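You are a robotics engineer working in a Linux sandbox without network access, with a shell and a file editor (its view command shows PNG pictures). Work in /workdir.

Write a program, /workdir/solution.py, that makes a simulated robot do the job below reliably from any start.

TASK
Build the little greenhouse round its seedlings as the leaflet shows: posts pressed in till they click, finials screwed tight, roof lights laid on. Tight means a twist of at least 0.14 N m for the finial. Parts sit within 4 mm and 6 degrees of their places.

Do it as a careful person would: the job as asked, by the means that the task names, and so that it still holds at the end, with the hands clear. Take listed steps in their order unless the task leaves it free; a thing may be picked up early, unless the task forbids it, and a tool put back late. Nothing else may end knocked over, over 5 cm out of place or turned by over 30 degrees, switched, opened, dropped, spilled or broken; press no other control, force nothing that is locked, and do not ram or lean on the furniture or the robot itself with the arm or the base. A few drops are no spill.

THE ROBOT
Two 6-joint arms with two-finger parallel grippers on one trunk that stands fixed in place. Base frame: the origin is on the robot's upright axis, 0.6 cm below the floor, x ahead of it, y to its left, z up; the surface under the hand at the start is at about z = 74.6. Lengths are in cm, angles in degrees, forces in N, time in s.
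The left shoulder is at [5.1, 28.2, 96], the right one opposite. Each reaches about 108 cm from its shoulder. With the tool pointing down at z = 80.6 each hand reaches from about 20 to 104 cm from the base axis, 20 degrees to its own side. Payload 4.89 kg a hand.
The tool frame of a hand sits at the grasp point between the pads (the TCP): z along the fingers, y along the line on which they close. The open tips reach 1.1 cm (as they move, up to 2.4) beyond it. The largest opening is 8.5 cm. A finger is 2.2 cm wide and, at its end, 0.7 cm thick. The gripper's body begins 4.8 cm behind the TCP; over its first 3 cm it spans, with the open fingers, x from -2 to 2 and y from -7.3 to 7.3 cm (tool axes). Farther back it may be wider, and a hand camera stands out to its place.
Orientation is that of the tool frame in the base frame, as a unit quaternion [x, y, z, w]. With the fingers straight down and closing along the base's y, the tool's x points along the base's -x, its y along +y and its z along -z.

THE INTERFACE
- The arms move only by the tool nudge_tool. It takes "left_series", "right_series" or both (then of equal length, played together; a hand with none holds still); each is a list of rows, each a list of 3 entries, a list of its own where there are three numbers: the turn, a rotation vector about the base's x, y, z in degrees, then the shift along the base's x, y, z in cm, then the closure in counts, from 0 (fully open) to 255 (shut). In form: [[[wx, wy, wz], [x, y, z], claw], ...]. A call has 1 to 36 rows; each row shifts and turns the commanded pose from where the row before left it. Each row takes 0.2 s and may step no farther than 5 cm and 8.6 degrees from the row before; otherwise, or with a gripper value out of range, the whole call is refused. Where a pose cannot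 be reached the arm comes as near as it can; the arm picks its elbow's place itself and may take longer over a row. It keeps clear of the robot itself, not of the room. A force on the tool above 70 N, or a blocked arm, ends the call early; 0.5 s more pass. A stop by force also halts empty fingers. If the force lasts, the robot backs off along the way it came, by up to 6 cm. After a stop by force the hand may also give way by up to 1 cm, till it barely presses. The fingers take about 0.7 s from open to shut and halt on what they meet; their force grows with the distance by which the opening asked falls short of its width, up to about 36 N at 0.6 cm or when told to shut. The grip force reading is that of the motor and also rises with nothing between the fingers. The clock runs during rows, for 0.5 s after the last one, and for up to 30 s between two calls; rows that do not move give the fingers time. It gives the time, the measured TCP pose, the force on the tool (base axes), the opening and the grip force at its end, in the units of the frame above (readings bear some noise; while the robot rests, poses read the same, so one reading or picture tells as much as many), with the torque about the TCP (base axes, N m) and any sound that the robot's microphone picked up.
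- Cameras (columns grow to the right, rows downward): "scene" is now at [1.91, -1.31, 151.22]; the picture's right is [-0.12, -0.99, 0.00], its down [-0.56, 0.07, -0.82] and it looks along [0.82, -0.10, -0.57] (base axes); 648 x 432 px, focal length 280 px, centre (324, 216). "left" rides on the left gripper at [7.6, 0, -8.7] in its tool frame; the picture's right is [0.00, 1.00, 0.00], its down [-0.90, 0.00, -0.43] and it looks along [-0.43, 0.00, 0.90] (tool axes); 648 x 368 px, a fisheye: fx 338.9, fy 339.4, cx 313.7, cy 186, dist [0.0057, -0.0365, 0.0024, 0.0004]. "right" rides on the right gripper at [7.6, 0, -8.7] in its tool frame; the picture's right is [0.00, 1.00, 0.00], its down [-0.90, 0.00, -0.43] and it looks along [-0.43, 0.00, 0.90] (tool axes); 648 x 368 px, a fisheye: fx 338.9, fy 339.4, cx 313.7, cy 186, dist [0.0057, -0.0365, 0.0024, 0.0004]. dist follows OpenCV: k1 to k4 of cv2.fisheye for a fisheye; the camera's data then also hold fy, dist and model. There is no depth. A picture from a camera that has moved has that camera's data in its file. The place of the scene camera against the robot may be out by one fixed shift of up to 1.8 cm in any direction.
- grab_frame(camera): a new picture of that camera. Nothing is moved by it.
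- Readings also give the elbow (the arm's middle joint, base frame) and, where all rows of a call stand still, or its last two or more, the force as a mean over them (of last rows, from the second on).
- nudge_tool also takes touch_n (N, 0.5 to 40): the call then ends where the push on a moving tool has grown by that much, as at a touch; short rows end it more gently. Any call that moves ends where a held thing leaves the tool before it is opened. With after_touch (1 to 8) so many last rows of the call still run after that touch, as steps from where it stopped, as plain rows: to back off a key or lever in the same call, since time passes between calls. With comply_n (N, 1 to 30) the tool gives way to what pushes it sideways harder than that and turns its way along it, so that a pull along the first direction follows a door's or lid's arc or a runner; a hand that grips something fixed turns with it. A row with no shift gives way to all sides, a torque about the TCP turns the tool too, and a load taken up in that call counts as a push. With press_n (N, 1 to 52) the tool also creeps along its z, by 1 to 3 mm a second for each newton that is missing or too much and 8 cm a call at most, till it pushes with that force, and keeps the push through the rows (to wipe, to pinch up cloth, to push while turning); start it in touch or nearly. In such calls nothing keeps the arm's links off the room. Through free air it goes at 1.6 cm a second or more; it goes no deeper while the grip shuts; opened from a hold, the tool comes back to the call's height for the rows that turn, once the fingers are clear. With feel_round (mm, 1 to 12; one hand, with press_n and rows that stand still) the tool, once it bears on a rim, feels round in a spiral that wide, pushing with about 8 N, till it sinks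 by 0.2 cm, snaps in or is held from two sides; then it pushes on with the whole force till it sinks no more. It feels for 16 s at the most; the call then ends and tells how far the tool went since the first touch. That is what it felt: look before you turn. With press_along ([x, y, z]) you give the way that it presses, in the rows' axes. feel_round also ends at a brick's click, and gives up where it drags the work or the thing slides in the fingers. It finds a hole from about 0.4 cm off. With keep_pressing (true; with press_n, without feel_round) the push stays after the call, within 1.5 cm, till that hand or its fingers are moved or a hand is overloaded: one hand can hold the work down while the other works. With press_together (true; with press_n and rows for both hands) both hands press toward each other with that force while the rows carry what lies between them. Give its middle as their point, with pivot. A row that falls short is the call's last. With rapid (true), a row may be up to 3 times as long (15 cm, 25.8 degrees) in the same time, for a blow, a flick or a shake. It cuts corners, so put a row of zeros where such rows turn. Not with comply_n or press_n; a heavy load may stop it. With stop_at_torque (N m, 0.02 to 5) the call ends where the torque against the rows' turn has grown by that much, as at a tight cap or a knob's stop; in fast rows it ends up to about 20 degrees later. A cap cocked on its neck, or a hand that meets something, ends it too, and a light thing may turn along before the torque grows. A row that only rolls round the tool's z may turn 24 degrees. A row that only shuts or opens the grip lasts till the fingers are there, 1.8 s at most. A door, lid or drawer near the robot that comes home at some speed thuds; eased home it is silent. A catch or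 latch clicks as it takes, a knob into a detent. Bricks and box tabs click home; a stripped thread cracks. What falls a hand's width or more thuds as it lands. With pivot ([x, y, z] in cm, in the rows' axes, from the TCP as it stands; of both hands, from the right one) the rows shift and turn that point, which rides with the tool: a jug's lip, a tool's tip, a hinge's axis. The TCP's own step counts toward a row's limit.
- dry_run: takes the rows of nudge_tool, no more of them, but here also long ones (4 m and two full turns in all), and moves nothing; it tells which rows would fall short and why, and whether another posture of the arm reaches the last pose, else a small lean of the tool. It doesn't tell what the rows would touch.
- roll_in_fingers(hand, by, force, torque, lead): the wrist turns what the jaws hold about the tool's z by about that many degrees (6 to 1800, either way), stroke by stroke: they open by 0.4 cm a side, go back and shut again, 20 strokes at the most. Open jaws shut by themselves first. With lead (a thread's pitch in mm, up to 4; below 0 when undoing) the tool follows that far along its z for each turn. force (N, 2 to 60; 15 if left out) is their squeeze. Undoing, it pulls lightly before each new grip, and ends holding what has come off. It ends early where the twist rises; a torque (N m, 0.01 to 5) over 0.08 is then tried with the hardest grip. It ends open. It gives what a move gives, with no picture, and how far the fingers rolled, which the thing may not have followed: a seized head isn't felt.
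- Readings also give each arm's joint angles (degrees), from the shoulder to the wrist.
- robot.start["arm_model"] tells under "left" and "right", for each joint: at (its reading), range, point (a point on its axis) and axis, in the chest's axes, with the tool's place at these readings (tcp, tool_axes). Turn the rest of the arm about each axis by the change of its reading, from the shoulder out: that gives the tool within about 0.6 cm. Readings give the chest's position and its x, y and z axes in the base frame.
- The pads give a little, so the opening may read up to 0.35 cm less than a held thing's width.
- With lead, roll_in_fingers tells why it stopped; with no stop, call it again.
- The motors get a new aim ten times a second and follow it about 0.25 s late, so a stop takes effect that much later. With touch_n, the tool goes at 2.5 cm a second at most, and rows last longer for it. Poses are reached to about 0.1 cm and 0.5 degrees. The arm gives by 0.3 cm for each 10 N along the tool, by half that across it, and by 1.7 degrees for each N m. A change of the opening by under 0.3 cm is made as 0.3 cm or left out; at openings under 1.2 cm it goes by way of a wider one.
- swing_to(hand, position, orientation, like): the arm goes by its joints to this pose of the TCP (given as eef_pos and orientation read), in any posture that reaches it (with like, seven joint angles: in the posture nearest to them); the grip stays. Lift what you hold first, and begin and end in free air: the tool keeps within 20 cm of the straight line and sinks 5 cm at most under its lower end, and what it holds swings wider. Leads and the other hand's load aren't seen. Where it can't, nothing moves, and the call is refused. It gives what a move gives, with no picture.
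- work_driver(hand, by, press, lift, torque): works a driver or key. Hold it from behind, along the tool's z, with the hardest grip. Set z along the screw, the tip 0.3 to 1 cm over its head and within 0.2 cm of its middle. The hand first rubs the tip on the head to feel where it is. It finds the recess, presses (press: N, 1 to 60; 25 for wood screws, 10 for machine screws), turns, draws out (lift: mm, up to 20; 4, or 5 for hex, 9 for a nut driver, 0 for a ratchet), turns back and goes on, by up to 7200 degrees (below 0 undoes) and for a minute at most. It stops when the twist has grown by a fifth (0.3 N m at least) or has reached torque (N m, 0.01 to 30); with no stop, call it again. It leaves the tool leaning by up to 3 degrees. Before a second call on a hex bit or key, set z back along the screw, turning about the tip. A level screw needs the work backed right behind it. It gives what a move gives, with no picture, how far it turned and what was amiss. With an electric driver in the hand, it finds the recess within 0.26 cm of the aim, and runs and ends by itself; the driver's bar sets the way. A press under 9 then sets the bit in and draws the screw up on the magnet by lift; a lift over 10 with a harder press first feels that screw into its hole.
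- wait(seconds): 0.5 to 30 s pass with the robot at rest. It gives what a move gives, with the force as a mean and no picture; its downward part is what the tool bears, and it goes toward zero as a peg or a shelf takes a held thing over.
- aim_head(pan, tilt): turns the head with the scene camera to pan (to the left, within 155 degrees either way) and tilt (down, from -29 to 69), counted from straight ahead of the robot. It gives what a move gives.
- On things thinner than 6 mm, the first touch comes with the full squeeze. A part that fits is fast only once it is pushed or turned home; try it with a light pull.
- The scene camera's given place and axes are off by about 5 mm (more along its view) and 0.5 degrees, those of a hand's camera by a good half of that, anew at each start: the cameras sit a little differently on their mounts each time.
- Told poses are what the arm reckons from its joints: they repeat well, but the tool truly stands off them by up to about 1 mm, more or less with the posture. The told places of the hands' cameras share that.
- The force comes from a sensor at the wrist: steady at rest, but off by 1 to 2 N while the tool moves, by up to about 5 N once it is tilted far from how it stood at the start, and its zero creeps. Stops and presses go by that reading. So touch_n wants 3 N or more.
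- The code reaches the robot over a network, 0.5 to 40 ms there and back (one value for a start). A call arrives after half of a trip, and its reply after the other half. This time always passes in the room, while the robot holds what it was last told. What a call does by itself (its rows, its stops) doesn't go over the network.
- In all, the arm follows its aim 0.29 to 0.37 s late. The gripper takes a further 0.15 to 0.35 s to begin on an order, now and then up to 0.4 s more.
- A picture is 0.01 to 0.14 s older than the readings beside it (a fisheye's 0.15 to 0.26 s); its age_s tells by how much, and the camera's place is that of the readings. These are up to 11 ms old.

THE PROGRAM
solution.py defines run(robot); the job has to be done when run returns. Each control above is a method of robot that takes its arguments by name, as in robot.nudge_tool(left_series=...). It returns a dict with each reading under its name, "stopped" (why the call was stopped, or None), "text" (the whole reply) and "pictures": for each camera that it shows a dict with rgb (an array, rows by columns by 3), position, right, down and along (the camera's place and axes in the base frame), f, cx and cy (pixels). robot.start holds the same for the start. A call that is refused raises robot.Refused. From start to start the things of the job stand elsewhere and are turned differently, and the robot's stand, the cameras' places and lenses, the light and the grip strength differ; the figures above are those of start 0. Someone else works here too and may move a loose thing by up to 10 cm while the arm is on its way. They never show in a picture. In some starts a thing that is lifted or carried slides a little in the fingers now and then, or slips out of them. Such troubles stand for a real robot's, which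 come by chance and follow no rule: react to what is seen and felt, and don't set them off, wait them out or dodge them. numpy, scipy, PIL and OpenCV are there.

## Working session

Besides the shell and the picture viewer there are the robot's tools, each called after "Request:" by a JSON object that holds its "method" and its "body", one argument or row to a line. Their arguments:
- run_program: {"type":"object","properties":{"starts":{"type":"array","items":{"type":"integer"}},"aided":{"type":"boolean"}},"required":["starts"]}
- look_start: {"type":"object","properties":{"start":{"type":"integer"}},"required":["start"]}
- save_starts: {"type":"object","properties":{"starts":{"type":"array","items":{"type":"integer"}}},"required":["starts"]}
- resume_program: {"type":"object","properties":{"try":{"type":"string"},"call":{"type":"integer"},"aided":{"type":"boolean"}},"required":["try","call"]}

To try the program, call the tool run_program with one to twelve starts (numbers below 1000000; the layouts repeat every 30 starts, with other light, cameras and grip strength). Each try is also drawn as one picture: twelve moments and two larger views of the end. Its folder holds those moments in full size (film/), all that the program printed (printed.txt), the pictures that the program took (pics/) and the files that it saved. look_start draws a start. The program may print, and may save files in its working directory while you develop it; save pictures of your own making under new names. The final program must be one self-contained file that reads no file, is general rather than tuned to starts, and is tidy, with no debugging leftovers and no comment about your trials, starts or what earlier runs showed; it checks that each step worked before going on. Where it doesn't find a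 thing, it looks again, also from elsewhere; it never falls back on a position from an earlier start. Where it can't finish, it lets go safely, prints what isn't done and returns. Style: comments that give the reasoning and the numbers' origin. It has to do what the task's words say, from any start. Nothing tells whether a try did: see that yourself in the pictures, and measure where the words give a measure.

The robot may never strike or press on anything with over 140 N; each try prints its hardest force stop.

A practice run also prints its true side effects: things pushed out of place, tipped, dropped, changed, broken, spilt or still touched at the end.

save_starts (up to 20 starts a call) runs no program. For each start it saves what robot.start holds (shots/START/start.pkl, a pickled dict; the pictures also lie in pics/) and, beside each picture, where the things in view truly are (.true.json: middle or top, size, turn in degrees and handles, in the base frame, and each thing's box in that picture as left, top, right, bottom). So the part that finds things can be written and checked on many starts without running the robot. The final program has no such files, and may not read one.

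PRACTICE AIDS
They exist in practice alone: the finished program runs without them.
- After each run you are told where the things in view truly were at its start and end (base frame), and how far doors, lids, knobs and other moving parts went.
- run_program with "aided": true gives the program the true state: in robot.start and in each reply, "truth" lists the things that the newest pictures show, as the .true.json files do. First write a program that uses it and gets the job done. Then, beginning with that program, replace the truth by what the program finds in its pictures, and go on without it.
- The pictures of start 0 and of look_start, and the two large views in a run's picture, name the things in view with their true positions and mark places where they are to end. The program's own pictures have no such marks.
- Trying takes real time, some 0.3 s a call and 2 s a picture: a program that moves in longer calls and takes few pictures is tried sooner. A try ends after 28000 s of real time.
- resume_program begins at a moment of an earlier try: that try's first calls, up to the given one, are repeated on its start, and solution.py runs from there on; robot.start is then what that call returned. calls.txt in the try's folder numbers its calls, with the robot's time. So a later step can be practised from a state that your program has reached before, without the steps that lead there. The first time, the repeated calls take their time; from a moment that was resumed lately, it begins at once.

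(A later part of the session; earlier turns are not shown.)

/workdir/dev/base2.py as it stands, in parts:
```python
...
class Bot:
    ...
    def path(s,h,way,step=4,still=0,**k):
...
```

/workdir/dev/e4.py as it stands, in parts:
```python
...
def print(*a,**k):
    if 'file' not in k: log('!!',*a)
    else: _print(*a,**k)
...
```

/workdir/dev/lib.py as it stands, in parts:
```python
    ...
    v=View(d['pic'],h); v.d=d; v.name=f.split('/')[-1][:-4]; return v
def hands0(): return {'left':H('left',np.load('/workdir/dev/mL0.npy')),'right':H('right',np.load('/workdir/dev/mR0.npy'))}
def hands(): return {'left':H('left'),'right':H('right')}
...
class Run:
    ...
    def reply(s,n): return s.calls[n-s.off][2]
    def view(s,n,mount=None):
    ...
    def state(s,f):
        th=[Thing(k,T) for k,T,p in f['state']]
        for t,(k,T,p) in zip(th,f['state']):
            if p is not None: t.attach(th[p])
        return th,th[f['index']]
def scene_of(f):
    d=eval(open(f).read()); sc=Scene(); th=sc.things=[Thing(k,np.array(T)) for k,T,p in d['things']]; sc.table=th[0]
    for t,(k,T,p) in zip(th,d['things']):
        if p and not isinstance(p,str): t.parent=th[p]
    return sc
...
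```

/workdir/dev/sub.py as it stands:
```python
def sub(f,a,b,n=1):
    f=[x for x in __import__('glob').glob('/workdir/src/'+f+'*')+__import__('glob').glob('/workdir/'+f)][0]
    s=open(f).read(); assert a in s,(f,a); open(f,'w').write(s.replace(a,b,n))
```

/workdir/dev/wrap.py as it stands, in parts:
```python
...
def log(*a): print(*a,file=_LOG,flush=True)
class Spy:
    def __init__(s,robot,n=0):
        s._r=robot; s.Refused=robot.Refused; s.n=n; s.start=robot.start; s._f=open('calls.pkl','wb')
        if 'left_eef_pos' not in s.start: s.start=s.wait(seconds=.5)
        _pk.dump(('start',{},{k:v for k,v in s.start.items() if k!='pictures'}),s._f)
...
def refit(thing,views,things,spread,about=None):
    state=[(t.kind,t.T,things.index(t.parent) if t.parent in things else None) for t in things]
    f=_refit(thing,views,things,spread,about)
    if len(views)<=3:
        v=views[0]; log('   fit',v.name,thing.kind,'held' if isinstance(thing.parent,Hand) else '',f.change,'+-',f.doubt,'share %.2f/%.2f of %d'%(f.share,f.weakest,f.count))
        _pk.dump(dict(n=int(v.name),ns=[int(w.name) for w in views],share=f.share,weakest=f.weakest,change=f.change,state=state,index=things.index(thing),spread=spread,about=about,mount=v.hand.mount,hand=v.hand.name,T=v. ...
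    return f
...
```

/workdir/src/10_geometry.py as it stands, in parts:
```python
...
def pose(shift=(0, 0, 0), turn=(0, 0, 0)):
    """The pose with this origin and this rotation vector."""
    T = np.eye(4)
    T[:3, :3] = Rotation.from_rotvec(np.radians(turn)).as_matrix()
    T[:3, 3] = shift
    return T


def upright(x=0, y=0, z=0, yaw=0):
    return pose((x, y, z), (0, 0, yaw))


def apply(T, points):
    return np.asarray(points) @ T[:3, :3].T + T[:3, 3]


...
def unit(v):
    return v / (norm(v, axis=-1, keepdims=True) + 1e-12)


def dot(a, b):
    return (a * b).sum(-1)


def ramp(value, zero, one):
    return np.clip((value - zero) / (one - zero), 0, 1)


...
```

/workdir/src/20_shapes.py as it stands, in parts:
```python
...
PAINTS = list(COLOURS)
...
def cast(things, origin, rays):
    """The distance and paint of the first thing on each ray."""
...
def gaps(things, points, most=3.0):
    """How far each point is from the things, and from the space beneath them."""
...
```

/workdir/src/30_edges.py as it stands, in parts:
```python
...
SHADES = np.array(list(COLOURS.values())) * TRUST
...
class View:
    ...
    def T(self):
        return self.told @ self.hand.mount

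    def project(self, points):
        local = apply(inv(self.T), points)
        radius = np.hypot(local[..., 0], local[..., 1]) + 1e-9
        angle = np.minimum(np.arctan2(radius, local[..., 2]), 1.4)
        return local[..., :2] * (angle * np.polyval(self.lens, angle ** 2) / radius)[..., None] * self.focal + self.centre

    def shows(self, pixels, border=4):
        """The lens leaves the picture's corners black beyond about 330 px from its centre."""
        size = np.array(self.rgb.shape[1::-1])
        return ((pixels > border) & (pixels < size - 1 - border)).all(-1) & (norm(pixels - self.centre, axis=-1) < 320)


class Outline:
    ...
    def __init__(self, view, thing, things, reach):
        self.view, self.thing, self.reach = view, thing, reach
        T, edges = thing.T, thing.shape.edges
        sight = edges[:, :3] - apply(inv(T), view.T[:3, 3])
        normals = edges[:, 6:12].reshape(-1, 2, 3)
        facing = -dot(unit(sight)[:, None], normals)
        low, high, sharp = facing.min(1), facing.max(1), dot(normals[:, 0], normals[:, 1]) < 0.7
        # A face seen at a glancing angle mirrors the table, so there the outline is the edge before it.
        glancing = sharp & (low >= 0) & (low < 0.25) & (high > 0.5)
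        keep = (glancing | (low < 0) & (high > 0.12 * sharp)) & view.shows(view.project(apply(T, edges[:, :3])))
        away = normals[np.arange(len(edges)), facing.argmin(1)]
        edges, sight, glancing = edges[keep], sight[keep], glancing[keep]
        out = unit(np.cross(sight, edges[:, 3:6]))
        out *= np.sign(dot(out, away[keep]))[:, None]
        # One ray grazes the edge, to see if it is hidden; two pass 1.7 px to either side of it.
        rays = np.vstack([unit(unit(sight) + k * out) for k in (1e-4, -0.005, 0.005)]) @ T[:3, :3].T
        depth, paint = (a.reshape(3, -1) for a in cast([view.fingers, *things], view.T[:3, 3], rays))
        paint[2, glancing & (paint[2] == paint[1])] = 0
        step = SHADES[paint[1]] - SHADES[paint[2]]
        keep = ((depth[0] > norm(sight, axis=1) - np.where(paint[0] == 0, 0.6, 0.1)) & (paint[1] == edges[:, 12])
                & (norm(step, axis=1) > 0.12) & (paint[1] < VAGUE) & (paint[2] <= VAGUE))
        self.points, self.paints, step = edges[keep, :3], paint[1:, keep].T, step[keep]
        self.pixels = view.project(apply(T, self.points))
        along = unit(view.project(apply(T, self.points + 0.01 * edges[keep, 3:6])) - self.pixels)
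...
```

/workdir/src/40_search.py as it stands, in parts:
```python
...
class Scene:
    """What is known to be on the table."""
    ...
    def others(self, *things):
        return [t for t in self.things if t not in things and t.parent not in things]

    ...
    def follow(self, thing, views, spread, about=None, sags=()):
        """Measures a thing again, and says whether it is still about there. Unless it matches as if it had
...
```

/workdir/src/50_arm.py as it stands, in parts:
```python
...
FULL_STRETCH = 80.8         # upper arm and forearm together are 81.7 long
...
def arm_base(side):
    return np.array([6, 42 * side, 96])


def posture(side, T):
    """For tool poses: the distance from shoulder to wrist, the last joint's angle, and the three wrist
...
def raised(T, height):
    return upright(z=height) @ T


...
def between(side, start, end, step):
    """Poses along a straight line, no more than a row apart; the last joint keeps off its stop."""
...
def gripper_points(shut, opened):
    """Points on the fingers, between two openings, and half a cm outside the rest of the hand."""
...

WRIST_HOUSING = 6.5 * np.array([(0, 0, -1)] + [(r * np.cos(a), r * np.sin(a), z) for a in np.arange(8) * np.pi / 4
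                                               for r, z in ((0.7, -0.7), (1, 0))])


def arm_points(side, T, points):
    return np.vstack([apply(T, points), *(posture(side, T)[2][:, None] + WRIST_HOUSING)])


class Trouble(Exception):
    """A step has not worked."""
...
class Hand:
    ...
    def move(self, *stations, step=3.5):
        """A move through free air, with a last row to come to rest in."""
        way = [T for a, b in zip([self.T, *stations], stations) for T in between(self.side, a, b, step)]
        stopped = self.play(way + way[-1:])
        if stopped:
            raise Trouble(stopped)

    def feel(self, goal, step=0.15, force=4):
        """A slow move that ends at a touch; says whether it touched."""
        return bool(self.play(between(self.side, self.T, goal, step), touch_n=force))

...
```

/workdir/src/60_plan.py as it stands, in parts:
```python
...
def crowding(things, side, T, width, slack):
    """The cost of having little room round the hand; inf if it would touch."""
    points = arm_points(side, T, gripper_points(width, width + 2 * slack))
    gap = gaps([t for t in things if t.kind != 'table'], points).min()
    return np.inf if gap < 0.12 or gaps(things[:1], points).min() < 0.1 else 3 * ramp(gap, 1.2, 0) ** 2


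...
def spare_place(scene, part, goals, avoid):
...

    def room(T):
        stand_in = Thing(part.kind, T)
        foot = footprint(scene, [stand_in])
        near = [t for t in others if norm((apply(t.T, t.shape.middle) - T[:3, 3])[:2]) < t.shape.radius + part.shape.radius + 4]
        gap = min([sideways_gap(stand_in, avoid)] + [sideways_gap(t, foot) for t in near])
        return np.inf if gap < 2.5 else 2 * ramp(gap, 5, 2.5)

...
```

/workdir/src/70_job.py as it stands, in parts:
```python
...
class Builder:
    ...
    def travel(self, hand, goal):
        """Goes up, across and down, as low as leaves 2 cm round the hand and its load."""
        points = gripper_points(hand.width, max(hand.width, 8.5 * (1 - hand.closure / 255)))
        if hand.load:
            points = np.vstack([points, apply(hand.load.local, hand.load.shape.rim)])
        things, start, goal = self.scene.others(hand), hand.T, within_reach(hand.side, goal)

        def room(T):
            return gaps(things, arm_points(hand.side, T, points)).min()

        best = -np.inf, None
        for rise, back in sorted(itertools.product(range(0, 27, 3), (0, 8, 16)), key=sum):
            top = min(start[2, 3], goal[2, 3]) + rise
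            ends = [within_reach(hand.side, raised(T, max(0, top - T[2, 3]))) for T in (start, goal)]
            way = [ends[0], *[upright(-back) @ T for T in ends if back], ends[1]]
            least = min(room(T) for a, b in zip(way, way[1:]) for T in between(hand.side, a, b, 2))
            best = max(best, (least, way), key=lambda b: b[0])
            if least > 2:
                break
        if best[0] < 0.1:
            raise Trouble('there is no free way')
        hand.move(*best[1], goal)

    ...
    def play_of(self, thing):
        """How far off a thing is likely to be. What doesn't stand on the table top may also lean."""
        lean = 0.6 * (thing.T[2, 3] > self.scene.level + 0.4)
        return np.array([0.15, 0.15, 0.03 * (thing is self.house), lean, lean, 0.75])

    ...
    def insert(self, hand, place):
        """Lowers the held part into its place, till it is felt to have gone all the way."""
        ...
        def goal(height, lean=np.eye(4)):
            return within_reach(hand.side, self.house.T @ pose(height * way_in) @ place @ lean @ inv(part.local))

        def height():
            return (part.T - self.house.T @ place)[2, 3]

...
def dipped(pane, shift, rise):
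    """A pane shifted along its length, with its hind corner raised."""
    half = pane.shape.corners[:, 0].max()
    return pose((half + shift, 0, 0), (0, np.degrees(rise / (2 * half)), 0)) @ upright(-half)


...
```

View /workdir/view/m.png

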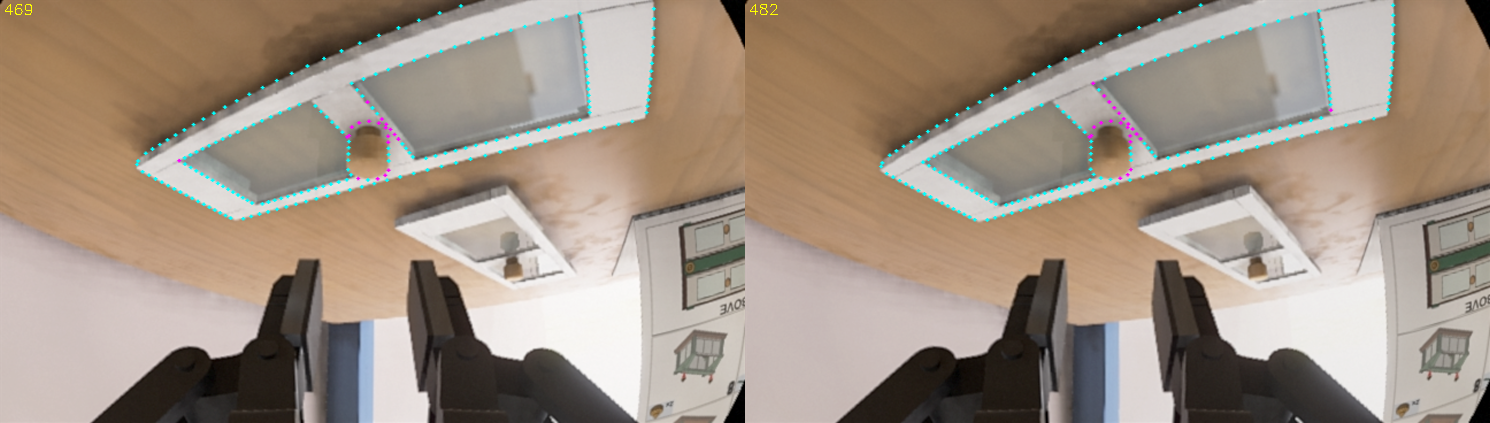

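```bash
cd /workdir && grep -al "leant" runs/*/log.txt; python - <<'E'
import sys; sys.path.insert(0,'/workdir/dev')
from lib import *
r=Run('016_start16')
print(r.reply(471)['text'])
sc=scene_of(r.dir+'/cp_465.txt')
for n in (470,483,496,509,510):
    q=r.reply(n); T=pose(q['left_eef_pos'],Rotation.from_quat(q['left_orientation']).as_rotvec(degrees=True))
    s,roll,w=posture(1,T); print(n,T[:3,2],s,roll,w.round(1).tolist(),q['left_elbow'],q['left_joint angles'],gaps(sc.things,w,30))
print(sc.table.T, sc.things[1].T)
print(r.calls[0][2]['arm_model']['left'])
E
```

```text
runs/016_start16/log.txt
time: 1090.9
left_eef_pos: [87.1, -19.2, 84.12]
left_orientation: [0.223, 0.909, -0.084, 0.343]
left_force: [1.5, -2.3, -2.3]
left_wrist_torque: [0.13, -0.04, 0.16]
left_width: 2.85
left_gripper_force: 0.0
left_joint angles: [29.9, 72.2, 0.0, 37.8, 151.4, 91.6, 1.7]
left_elbow: [40.7, 21.3, 109.01]
right_eef_pos: [38.03, -31.93, 105.96]
right_orientation: [0.004, 1.0, -0.001, 0.002]
right_force: [-0.3, 0.5, 0.1]
right_wrist_torque: [-0.08, -0.03, 0.02]
right_width: 8.49
right_gripper_force: 0.0
right_joint angles: [-6.0, -25.4, 0.0, 121.7, 96.4, 90.1, -5.5]
right_elbow: [-12.1, -39.39, 134.39]
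left joints allow a turn about the tool's z of: [170.0, -170.0]
the left forearm leant on something, up to 82 N
chest position: [-0.0, -0.0, 96.01]
chest axes: [[1.0, 0.0, 0.0], [0.0, 1.0, 0.0], [0.0, 0.0, 1.0]]
head pan, tilt: [4.9, 44.2]
hardest press of base, trunk or arm so far: 81 N
stops so far: 1
stopped in row 8 (left hand): the arm was blocked (forearm on something outside); the commanded pose is now the measured one
470 [ 0.57  -0.295 -0.767] 77.20456226380448 -1.6577755728909473 [[73.0, 3.6, 94.8], [66.3, -8.0, 94.8], [73.0, -11.8, 101.2]] [40.8, 21.21, 108.68] [29.8, 72.6, 0.0, 38.2, 150.6, 91.6, 1.7] [ 6  9 11]
483 [ 0.569 -0.294 -0.768] 77.16981541781486 -1.6815601475453927 [[72.9, 3.6, 94.7], [66.3, -8.0, 94.7], [72.9, -11.8, 101.1]] [40.79, 21.2, 108.72] [29.8, 72.5, 0.0, 38.3, 150.6, 91.5, 1.6] [ 5  9 11]
496 [ 0.57  -0.288 -0.769] 77.33687443262438 -1.7483319029538273 [[73.0, 3.5, 94.8], [66.4, -8.1, 94.8], [73.0, -12.0, 101.2]] [40.9, 21.2, 108.58] [29.9, 72.8, 0.0, 37.8, 150.3, 91.9, 1.7] [ 6  9 12]
509 [ 0.766  0.034 -0.642] 79.5891019693499 -27.795699859231313 [[69.9, -5.1, 91.2], [62.0, -15.9, 91.2], [67.9, -20.3, 98.0]] [39.4, 16.5, 102.71] [36.4, 80.9, 0.0, 26.2, 150.0, 118.7, 27.7] [ 5 14 19]
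510 [ 0.766  0.032 -0.642] 79.96521083982556 -27.799872852724217 [[69.9, -5.1, 86.7], [62.0, -15.9, 86.7], [67.9, -20.2, 93.5]] [39.71, 16.3, 99.39] [36.4, 85.4, 0.0, 23.5, 151.9, 118.8, 27.8] [ 5 12 18]
[[  0.995  -0.096   0.     64.4  ]
 [  0.096   0.995   0.    -56.8  ]
 [  0.      0.      1.     74.152]
 [  0.      0.      0.      1.   ]] [[-0.131 -0.991  0.    80.48 ]
 [ 0.991 -0.131  0.    12.471]
 [ 0.     0.     1.    74.269]
 [ 0.     0.     0.     1.   ]]
{'at': [-14.7, 15.04, 0.0, 93.62, 108.74, 89.96, -14.7], 'range': [[-170.0, 170.0], [-95.0, 112.0], [0.0, 0.0], [2.0, 164.0], [-66.0, 273.0], [-170.0, 170.0], [-175.0, 175.0]], 'point': [[6.0, 42.0, 0.0], [9.5, 28.65, 0.0], [9.5, 28.65, 0.0], [16.85, 44.12, 41.04], [52.77, 53.55, 28.5], [55.99, 41.26, 28.5], [65.68, 43.8, 18.51]], 'axis': [[0.0, 0.0, -1.0], [-0.2538, 0.9673, 0.0], [0.0, 0.0, 0.0], [-0.2538, 0.9673, 0.0], [0.2538, -0.9673, 0.0], [0.9673, 0.2538, 0.0014], [-0.0015, 0.0003, 1.0]], 'slides': [False, False, False, False, False, False, False], 'tcp': [65.7, 43.79, 4.31], 'tool_axes': [[-1.0, 0.0, -0.0015], [0.0, 1.0, -0.0003], [0.0015, -0.0003, -1.0]]}
```

```bash
cd /workdir && cp -r src /tmp/src_016
python - <<'E'
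import sys; sys.path.insert(0,'/workdir/dev')
from sub import sub
# glancing faces only on the outside of a shape
sub('30',"""        # A face seen at a glancing angle mirrors the table, so there the outline is the edge before it.
        glancing = sharp & (low >= 0) & (low < 0.25) & (high > 0.5)
        keep = (glancing | (low < 0) & (high > 0.12 * sharp)) & view.shows(view.project(apply(T, edges[:, :3])))
        away = normals[np.arange(len(edges)), facing.argmin(1)]
""","""        away = normals[np.arange(len(edges)), facing.argmin(1)]
        # An outer face seen at a glancing angle mirrors the table, so there the outline is the edge before it.
        outer = (away @ thing.shape.corners.T).max(1) < dot(away, edges[:, :3]) + 0.45
        glancing = outer & sharp & (low >= 0) & (low < 0.25) & (high > 0.5)
        keep = (glancing | (low < 0) & (high > 0.12 * sharp)) & view.shows(view.project(apply(T, edges[:, :3])))
""")
# arm clearance
sub('50',"""WRIST_HOUSING = 6.5 * np.array([(0, 0, -1)] + [(r * np.cos(a), r * np.sin(a), z) for a in np.arange(8) * np.pi / 4
                                               for r, z in ((0.7, -0.7), (1, 0))])


def arm_points(side, T, points):
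    return np.vstack([apply(T, points), *(posture(side, T)[2][:, None] + WRIST_HOUSING)])
""",'''def room_round(things, side, T, points):
    """The least gap between the things and these points of the hand, the wrist or the forearm."""
    stretch, _, wrist = posture(side, T)
    elbow = (arm_base(side) + wrist[0]) / 2 + (0, 0, np.sqrt(max(0, FULL_STRETCH ** 2 - stretch ** 2)) / 2)
    spine = np.linspace([elbow, *wrist[:2]], wrist, 9).reshape(-1, 3)
    # The links are 3.9 cm in radius, and their caps stand out further.
    return min(gaps(things, apply(T, points)).min(), gaps(things, spine, 9.0).min() - 5.5)
''')
sub('60',"""    points = arm_points(side, T, gripper_points(width, width + 2 * slack))
    gap = gaps([t for t in things if t.kind != 'table'], points).min()
    return np.inf if gap < 0.12 or gaps(things[:1], points).min() < 0.1 else 3 * ramp(gap, 1.2, 0) ** 2
""","""    table, *rest = things
    points = gripper_points(width, width + 2 * slack)
    gap = room_round(rest, side, T, points)
    return np.inf if gap < 0.12 or room_round([table], side, T, points) < 0.1 else 3 * ramp(gap, 1.2, 0) ** 2
""")
sub('70',"""
        def room(T):
            return gaps(things, arm_points(hand.side, T, points)).min()

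        best = -np.inf, None""","""        best = -np.inf, None""")
sub('70',"least = min(room(T) for a, b in zip(way, way[1:]) for T in between(hand.side, a, b, 2))",
"""least = min(room_round(things, hand.side, T, points)
                        for a, b in zip(way, way[1:]) for T in between(hand.side, a, b, 2))""")
E
cat dev/t9.py; time python dev/t9.py 2>&1 | tail -25 | cut -c1-260
```

```text
from lib import *
D=pickle.load(open('dev/scenes.pkl','rb'))
def scene_of(s):
    sc=Scene(); sc.things=[Thing(k,T) for k,T,p in D[s]]; sc.table=sc.things[0]
    for t,(k,T,p) in zip(sc.things,D[s]):
        if p: t.attach(sc.things[p])
    return sc
def d(a,b): return '(%.0f,%.0f|%.0f)'%(*(b-a)[:2,3],yaw_of(inv(a)@b))
def tl(c,k): h=HANDLING[k]; return '%s%d'%(c.arm[0],[t for g,t in zip(h.grasps,h.tilts) if g is c.grasp][0])
if __name__=='__main__':
  for s in map(int,sys.argv[1:]) if sys.argv[1:] else D:
    sc=scene_of(s); t0=time.time(); pl=[t for t in sc.things if t.kind=='plinth'][0]
    site=building_site(sc,pl)
    if site is None: print(s,'NO SITE'); continue
    met,sw=in_the_way(sc,pl,site); print('==',s,'site',d(pl.T,site),[t.kind for t in met],'%.0fs'%(time.time()-t0),end=' ')
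    for t in met:
        T=spare_place(sc,t,site@np.array(STEPS[t.kind]),sw); print('clear',T is not None and d(t.T,T),end=' ')
        if T is not None: t.T=T
    pl.T=site; rack=sc.all('pane rack')[0]; home=rack.T
    for k,places in STEPS.items():
        print(k,end=':')
        if 'pane' in k: places=sorted(places,key=lambda p:-norm((pl.T@p)[:3,3]-arm_base(1)))
        for i,p in enumerate(places):
            parts=[t for t in sc.things if t.kind==k and t.parent is not pl]
            if 'pane' in k:
                fam=family(rack,sc.things)
                T=rack_site(sc,fam[1],home,parts,pl.T@np.array(places[i:]),len(fam)==2)
                if T is None or not np.allclose(T,rack.T): print('RACK',T is not None and (d(home,T),[t.kind for t in in_the_way(sc,rack,T)[0]]),end=' ')
                if T is not None: rack.T=T
            c,t=min([(Carry(sc,t,t.T,pl.T@p,True),t) for t in parts],key=lambda a:a[0].cost)
            if c.cost==np.inf:
                T=spare_place(sc,t,[pl.T@p],footprint(sc,[pl])); print('relay',T is not None and d(t.T,T),end='')
                if T is not None: t.T=T; c=Carry(sc,t,t.T,pl.T@p,True)
            print(tl(c,k)+'/%.0f'%c.cost if c.cost<np.inf else 'FAIL',end=' ')
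            t.attach(pl); t.local=p
    print('%.0fs'%(time.time()-t0))
== 1 site (-2,2|15) [] 4s pot:r0/1 r0/1 r0/2 r10/2 r40/9 post:l10/3 l0/1 l0/1 l0/1 long pane:RACK ('(-3,-1|0)', []) l0/2 l0/2 short pane:l0/2 l0/1 gable:r0/1 l0/1 beam:l0/3 finial:r0/3 l0/2 roof light:r0/2 r40/7 6s
== 2 site (-14,2|-0) ['beam', 'finial'] 11s clear (-5,-49|-6) clear (-6,-22|-5) pot:r0/1 r0/1 r0/2 r0/1 r0/2 post:l0/1 l0/1 l10/3 l0/1 long pane:RACK ('(0,0|-50)', []) l0/1 l10/3 short pane:RACK ('(0,0|0)', []) l10/4 l0/2 gable:l0/3 r0/1 beam:r0/1 finial:l0/2 
== 4 site (-12,0|-30) ['beam', 'finial'] 11s clear (22,-44|-88) clear (1,7|3) pot:r0/1 r0/1 r0/2 r0/1 r0/2 post:l10/3 l0/1 l0/1 l0/1 long pane:RACK ('(1,-1|20)', []) l0/1 l10/4 short pane:l0/3 l0/1 gable:r0/1 l0/1 beam:r0/1 finial:r0/3 r0/4 roof light:r0/2 r30
== 7 site (-12,2|-0) ['beam', 'gable'] 11s clear (22,-54|-15) clear (26,18|-88) pot:r0/1 r0/1 r0/2 r0/1 r10/2 post:l10/2 l0/1 l0/1 l0/1 long pane:RACK ('(-1,0|-50)', []) l0/2 l10/3 short pane:RACK ('(0,0|0)', []) l0/1 l0/2 gable:l0/1 l0/1 beam:r0/1 finial:r0/2
== 8 site (-6,8|15) ['gable'] 10s clear (0,24|-93) pot:r0/1 r0/1 r0/2 l0/1 r0/2 post:r20/4 l0/1 l0/1 l0/1 long pane:l10/4 l10/4 short pane:l10/3 l0/1 gable:r0/1 l0/1 beam:l0/3 finial:r0/2 relay (-28,3|5)l0/2 roof light:r0/2 r50/9 21s
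== 10 site (-10,2|-0) ['beam', 'gable'] 11s clear (2,-47|36) clear (28,22|-115) pot:r0/1 r0/1 r0/2 r0/1 r10/3 post:r0/2 l0/1 l0/1 l0/1 long pane:RACK ('(1,1|50)', []) l10/3 l10/3 short pane:l10/3 RACK ('(-1,1|-0)', []) l0/2 gable:l10/2 r0/2 beam:r0/1 finial:r0
== 11 site (-16,6|-15) ['beam', 'pot'] 8s clear (7,-55|49) clear (12,38|1) pot:r0/1 l0/1 r0/2 r10/2 r0/2 post:l10/2 l0/1 l0/1 l0/1 long pane:RACK ('(1,0|30)', []) l0/2 l10/3 short pane:RACK ('(0,0|0)', []) l0/1 l0/1 gable:l0/2 l0/2 beam:r0/1 finial:l0/3 relay 
== 13 site (-4,-2|-15) [] 12s pot:r0/1 r0/1 r0/2 r0/1 r0/2 post:r10/2 r0/1 l0/1 l0/1 long pane:RACK ('(1,0|40)', []) l10/4 l10/3 short pane:RACK ('(-1,-2|-10)', []) r-25/8 l0/2 gable:r0/2 l0/1 beam:l20/6 finial:r0/3 r0/2 roof light:r0/2 r20/3 16s
== 16 site (0,0|-0) [] 2s pot:l0/1 l0/1 r0/2 r20/4 l30/6 post:l10/2 l0/1 l0/1 l0/1 long pane:l0/2 l0/2 short pane:l0/1 l0/1 gable:l0/2 l0/2 beam:l0/1 finial:l0/3 l0/2 roof light:r0/2 relay (-20,4|23)r50/9 7s
== 17 site (-6,4|75) ['beam', 'gable'] 8s clear (-2,22|-0) clear (-11,-37|0) pot:r0/1 r0/1 r0/2 r0/1 r0/2 post:r10/2 r0/1 r0/1 l0/1 long pane:RACK ('(-1,0|-50)', []) r10/3 r10/3 short pane:RACK ('(-1,-1|-10)', []) r10/3 r-25/5 gable:r0/1 l0/2 beam:r0/1 finial:
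== 0 site (-2,6|90) ['finial'] 13s clear (-4,32|-3) pot:r0/1 r0/1 r0/2 r10/2 r0/2 post:r10/2 l0/2 l0/1 l0/1 long pane:RACK ('(-1,0|20)', []) l10/4 l0/3 short pane:l10/5 l0/1 gable:r10/2 l0/1 beam:r10/3 finial:r0/2 l0/2 roof light:r0/2 r40/7 16s
== 3 site (-8,4|-15) ['beam'] 6s clear (8,-47|58) pot:r0/1 r0/1 r0/2 r0/1 r10/2 post:r0/1 r0/1 l0/1 l0/1 long pane:l0/3 l10/4 short pane:l0/3 l0/1 gable:r0/2 r0/1 beam:r0/1 finial:r0/2 relay (-7,26|1)l0/2 roof light:r0/2 r10/2 14s
== 5 site (0,0|0) [] 3s pot:r0/1 r0/1 r0/2 r0/2 r20/4 post:r10/2 l0/2 l0/1 l0/1 long pane:l10/4 l0/3 short pane:l10/5 l0/1 gable:r0/1 l0/1 beam:l0/1 finial:r0/2 relay (-11,-1|7)l0/2 roof light:r0/2 r30/5 28s
== 6 site (-10,4|15) ['beam'] 6s clear (20,43|-85) pot:r0/1 r0/1 r0/2 r0/1 r0/2 post:r0/1 l0/1 l0/1 l0/1 long pane:RACK ('(0,0|20)', []) l0/2 l10/4 short pane:l0/2 l0/1 gable:l0/1 l0/1 beam:l0/1 finial:r0/2 relay (-5,1|-1)l0/3 roof light:r0/2 r20/3 13s
== 9 site (0,0|-0) [] 3s pot:l0/1 r0/1 r0/2 r10/2 r0/2 post:r20/4 l0/1 l0/1 l0/1 long pane:RACK ('(0,0|20)', []) l10/4 l0/3 short pane:l10/4 l0/1 gable:l10/2 l0/2 beam:l0/1 finial:relay (-3,-3|-3)r0/3 relay (-31,1|-4)l0/2 roof light:r0/2 r40/7 27s
== 12 site (-10,0|-0) ['beam', 'gable', 'finial'] 15s clear (21,-48|60) clear (-4,9|-0) clear (1,-11|3) pot:r0/1 r0/1 r0/2 r0/1 r10/2 post:l0/1 l0/1 l10/2 l0/1 long pane:RACK ('(0,0|20)', []) l0/1 l10/4 short pane:l0/2 l0/1 gable:r0/1 l0/1 beam:r0/1 finial:r0/
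== 14 site (-2,2|-15) [] 2s pot:r0/1 r0/1 r0/2 l0/1 r10/3 post:l10/2 l0/1 l0/1 l0/1 long pane:l0/1 l0/3 short pane:l0/1 l0/1 gable:l0/1 l0/1 beam:l0/1 finial:r0/2 l0/2 roof light:r0/2 r40/7 3s
== 15 site (-14,-2|0) ['beam', 'finial'] 10s clear (0,-22|-7) clear (17,-12|4) pot:r0/1 r0/1 r0/2 r0/1 r20/5 post:l0/1 l0/1 r20/4 l10/2 long pane:RACK ('(0,0|10)', []) l0/2 l0/3 short pane:l-25/8 l0/1 gable:r0/1 r0/3 beam:r0/1 finial:r0/2 r0/3 roof light:r10/2
== 18 site (-10,2|0) ['beam'] 8s clear (7,-39|62) pot:r0/1 r0/1 r0/2 r10/2 r10/4 post:r0/1 l0/1 l0/1 l0/1 long pane:RACK ('(-2,1|20)', []) l0/1 l0/3 short pane:l10/4 l0/1 gable:r0/1 l0/2 beam:r0/1 finial:r0/2 l0/2 roof light:r0/2 r20/3 12s
== 19 site (-10,4|30) ['beam'] 7s clear (10,-48|58) pot:r0/1 r0/1 r0/2 r0/2 r0/2 post:l0/1 l0/1 l10/2 l0/1 long pane:RACK ('(-1,0|20)', []) l0/3 l0/3 short pane:l0/1 l0/1 gable:l0/1 l0/3 beam:r0/1 finial:l0/2 l0/4 roof light:r10/2 r20/4 11s
real	5m33.436s
user	5m31.233s
sys	0m2.288s
```

```bash
cd /workdir && python - <<'E'
import sys; sys.path.insert(0,'/workdir/dev')
from sub import sub
sub('30',"""    def shows(self, pixels, border=4):""","""    def rays(self, pixels):
        offsets = (pixels - self.centre) / self.focal
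        radius = norm(offsets, axis=-1, keepdims=True)
        angle = radius / np.polyval(self.lens, (radius / np.polyval(self.lens, radius ** 2)) ** 2)
        return np.concatenate([unit(offsets) * np.sin(angle), np.cos(angle)], -1) @ self.T[:3, :3].T

    def shows(self, pixels, border=4):""")
sub('70',"""        sag, sags = (0.01, ()) if gauged else (0.12, (0.35, 0.7, 1.05))
        if not self.scene.follow(part, [view], (0.1, 0.04, sag, 0.15, 1, 0.15), pads, sags):
            raise Trouble(f'the {part.kind} has slid in the fingers')
        if not self.scene.follow(self.house, [view], self.play_of(self.house)):""",
"""        sag, sags = (0.01, ()) if gauged else (0.12, (0.35, 0.7, 1.05))
        pivot = 2.5 if 'pane' in part.kind else 1       # a pane is held far off its middle
        if not self.scene.follow(part, [view], (0.1, 0.04, sag, 0.15, pivot, 0.15), pads, sags):
            raise Trouble(f'the {part.kind} has slid in the fingers')
        if not self.scene.follow(self.house, [view], (0.15, 0.15, 0, 0, 0, 0.75)):""")
sub('70',"""                hand.move(goal(entry + 1.4, upright(y=0.68)), step=1.5)
                if hand.feel(goal(entry - 0.6, upright(y=0.68))):
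                    log('gauge', part.kind, height() - entry)
                    part.T = raised(part.T, entry - height())""",
"""                beside = upright(y=0.68) @ dipped(part, 0, 0.8 * pane)
                hand.move(goal(entry + 1.4, beside), step=1.5)
                if hand.feel(goal(entry - 0.6, beside)):
                    log('gauge', part.kind, height() - entry - beside[2, 3])
                    part.T = raised(part.T, entry + beside[2, 3] - height())""")
E
cat > src/45_fallen.py <<'E'


# ---------------------------------------------------------------- finding a part that has fallen

def skin(shape, count=150):
    """Points spread evenly over a shape, their normals and their paints."""
    random, hits = np.random.default_rng(0), []
    for eye in shape.middle + 100 * unit(random.normal(size=(100, 3))):
        rays = unit(shape.middle + shape.radius * random.uniform(-1, 1, (100, 3)) - eye)
        depth, paint = shape.cast(eye, rays)
        hits += [[*(eye + d * ray), p] for ray, d, p in zip(rays, depth, paint) if d < np.inf]
    points, paints = np.hsplit(random.permutation(hits)[:count], [3])
    return points, shape.planes[abs(points @ shape.planes[:, :3].T + shape.planes[:, 3]).argmin(1), :3], paints[:, 0].astype(int)


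def surprise(view, things):
    """For every second pixel: how far off the known things are, and how much better than they each paint
    would explain its colour, from -1 to 1."""
    pixels = np.moveaxis(np.mgrid[:view.rgb.shape[0]:2, :view.rgb.shape[1]:2][::-1], 0, -1)
    depth, known = (a.reshape(pixels.shape[:2])
                    for a in cast([view.fingers, *things], view.T[:3, 3], view.rays(pixels.reshape(-1, 2))))
    misfits = np.minimum(norm(view.image[::2, ::2, None] - SHADES, axis=-1), 0.4)
    gains = np.clip((np.take_along_axis(misfits, known[..., None], -1) - misfits) / 0.15, -1, 1)
    return depth, gains * (view.shows(pixels) & (known != PAINTS.index('other')))[..., None]


def tumbled_poses(scene, part, views, centre, span):
    """Poses in any attitude, within `span` of `centre`, in which a part would cover what nothing else explains."""
    points, normals, paints = skin(part.shape)
    points, corners = points - part.shape.middle, part.shape.corners - part.shape.middle
    surprises = [surprise(view, scene.others(part)) for view in views]
    random = np.random.default_rng(0)

    def score(middles, turns):
        R = turns.as_matrix()
        middles[:, 2] = np.maximum(middles[:, 2], scene.level - (R[:, 2] @ corners.T).min(1))
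        where, facing = middles[:, None] + points @ R.transpose(0, 2, 1), normals @ R.transpose(0, 2, 1)
        total = 0
        for view, (depth, gains) in zip(views, surprises):
            column, row = np.clip(np.rint(view.project(where) / 2), 0, np.array(depth.shape[::-1]) - 1).astype(int).T
            sight = view.T[:3, 3] - where
            area = np.maximum(dot(facing, unit(sight)), 0) * (norm(sight, axis=-1) < depth[row.T, column.T])
            total += (area * gains[row.T, column.T, paints]).mean(1)
        return 4 * total / len(views)       # on average a quarter of a surface faces the eye

    # Many blind throws first; the best in each 2 cm square then climb to the pose that suits them best.
    count = int(10 * span[0] * span[1]) + 2000
    middles = np.column_stack([centre[:2] + span * random.uniform(-1, 1, (count, 2)),
                               scene.level + random.exponential(2, count)])
    turns = Rotation.random(count, random)
    scores = score(middles, turns)
    order = np.argsort(-scores)
    best = order[:40]
    for reach in np.geomspace(1, 0.05, 24):
        picks = np.repeat(best, 16)
        jolts = reach * random.normal(size=(len(picks), 6)) * (np.arange(len(picks)) % 16 / 15)[:, None]
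        middles, turns = middles[picks] + 1.5 * jolts[:, :3], Rotation.from_rotvec(0.7 * jolts[:, 3:]) * turns[picks]
        scores = score(middles, turns)
        best = 16 * np.arange(len(best)) + scores.reshape(-1, 16).argmax(1)
    return [(scores[i], pose(middles[i], turns[i].as_rotvec(degrees=True)) @ pose(-part.shape.middle))
            for i in sorted(best, key=lambda i: -scores[i])]
E
cat > dev/t18.py <<'E'
import sys; sys.path.insert(0,'/workdir/dev')
from lib import *
r=Run('016_start13'); views=[r.view(n) for n in (377,379,381)]
f=[f for f in r.fits if f['n']==377][0]; th,p=r.state(f); sc=Scene(); sc.things=th; sc.table=th[0]
t0=time.time(); c=tumbled_poses(sc,p,views,p.T[:3,3],np.array((20,20))); print(time.time()-t0)
for s,T in c[:12:2]:
    p.T=T; ft=refit(p,views,th,(.3,.3,.3,3,3,3),pose(apply(T,p.shape.middle)))
    print('%.2f'%s,apply(T,p.shape.middle),T[:3,1],T[:3,2],'%.2f'%ft.share,apply(p.T,p.shape.middle))
E
python dev/t18.py
```

```text
1.4943735599517822
1.13 [75.351 22.259 76.176] [-0.186 -0.026 -0.982] [-0.751  0.649  0.125] 0.93 [75.225 22.094 76.62 ]
1.09 [75.554 22.129 76.936] [0.067 0.202 0.977] [-0.848  0.528 -0.051] 0.92 [75.228 22.101 76.62 ]
1.08 [75.606 21.997 77.256] [0.111 0.139 0.984] [-0.843  0.537  0.019] 0.93 [75.222 22.085 76.671]
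1.07 [75.443 22.205 77.09 ] [0.16  0.102 0.982] [-0.881  0.464  0.095] 0.93 [75.218 22.08  76.675]
1.06 [74.781 21.446 77.412] [0.158 0.152 0.976] [ 0.804 -0.594 -0.038] 0.92 [75.223 22.085 76.679]
1.04 [74.414 21.563 77.249] [0.097 0.149 0.984] [ 0.849 -0.529 -0.004] 0.89 [75.223 22.087 76.669]
```

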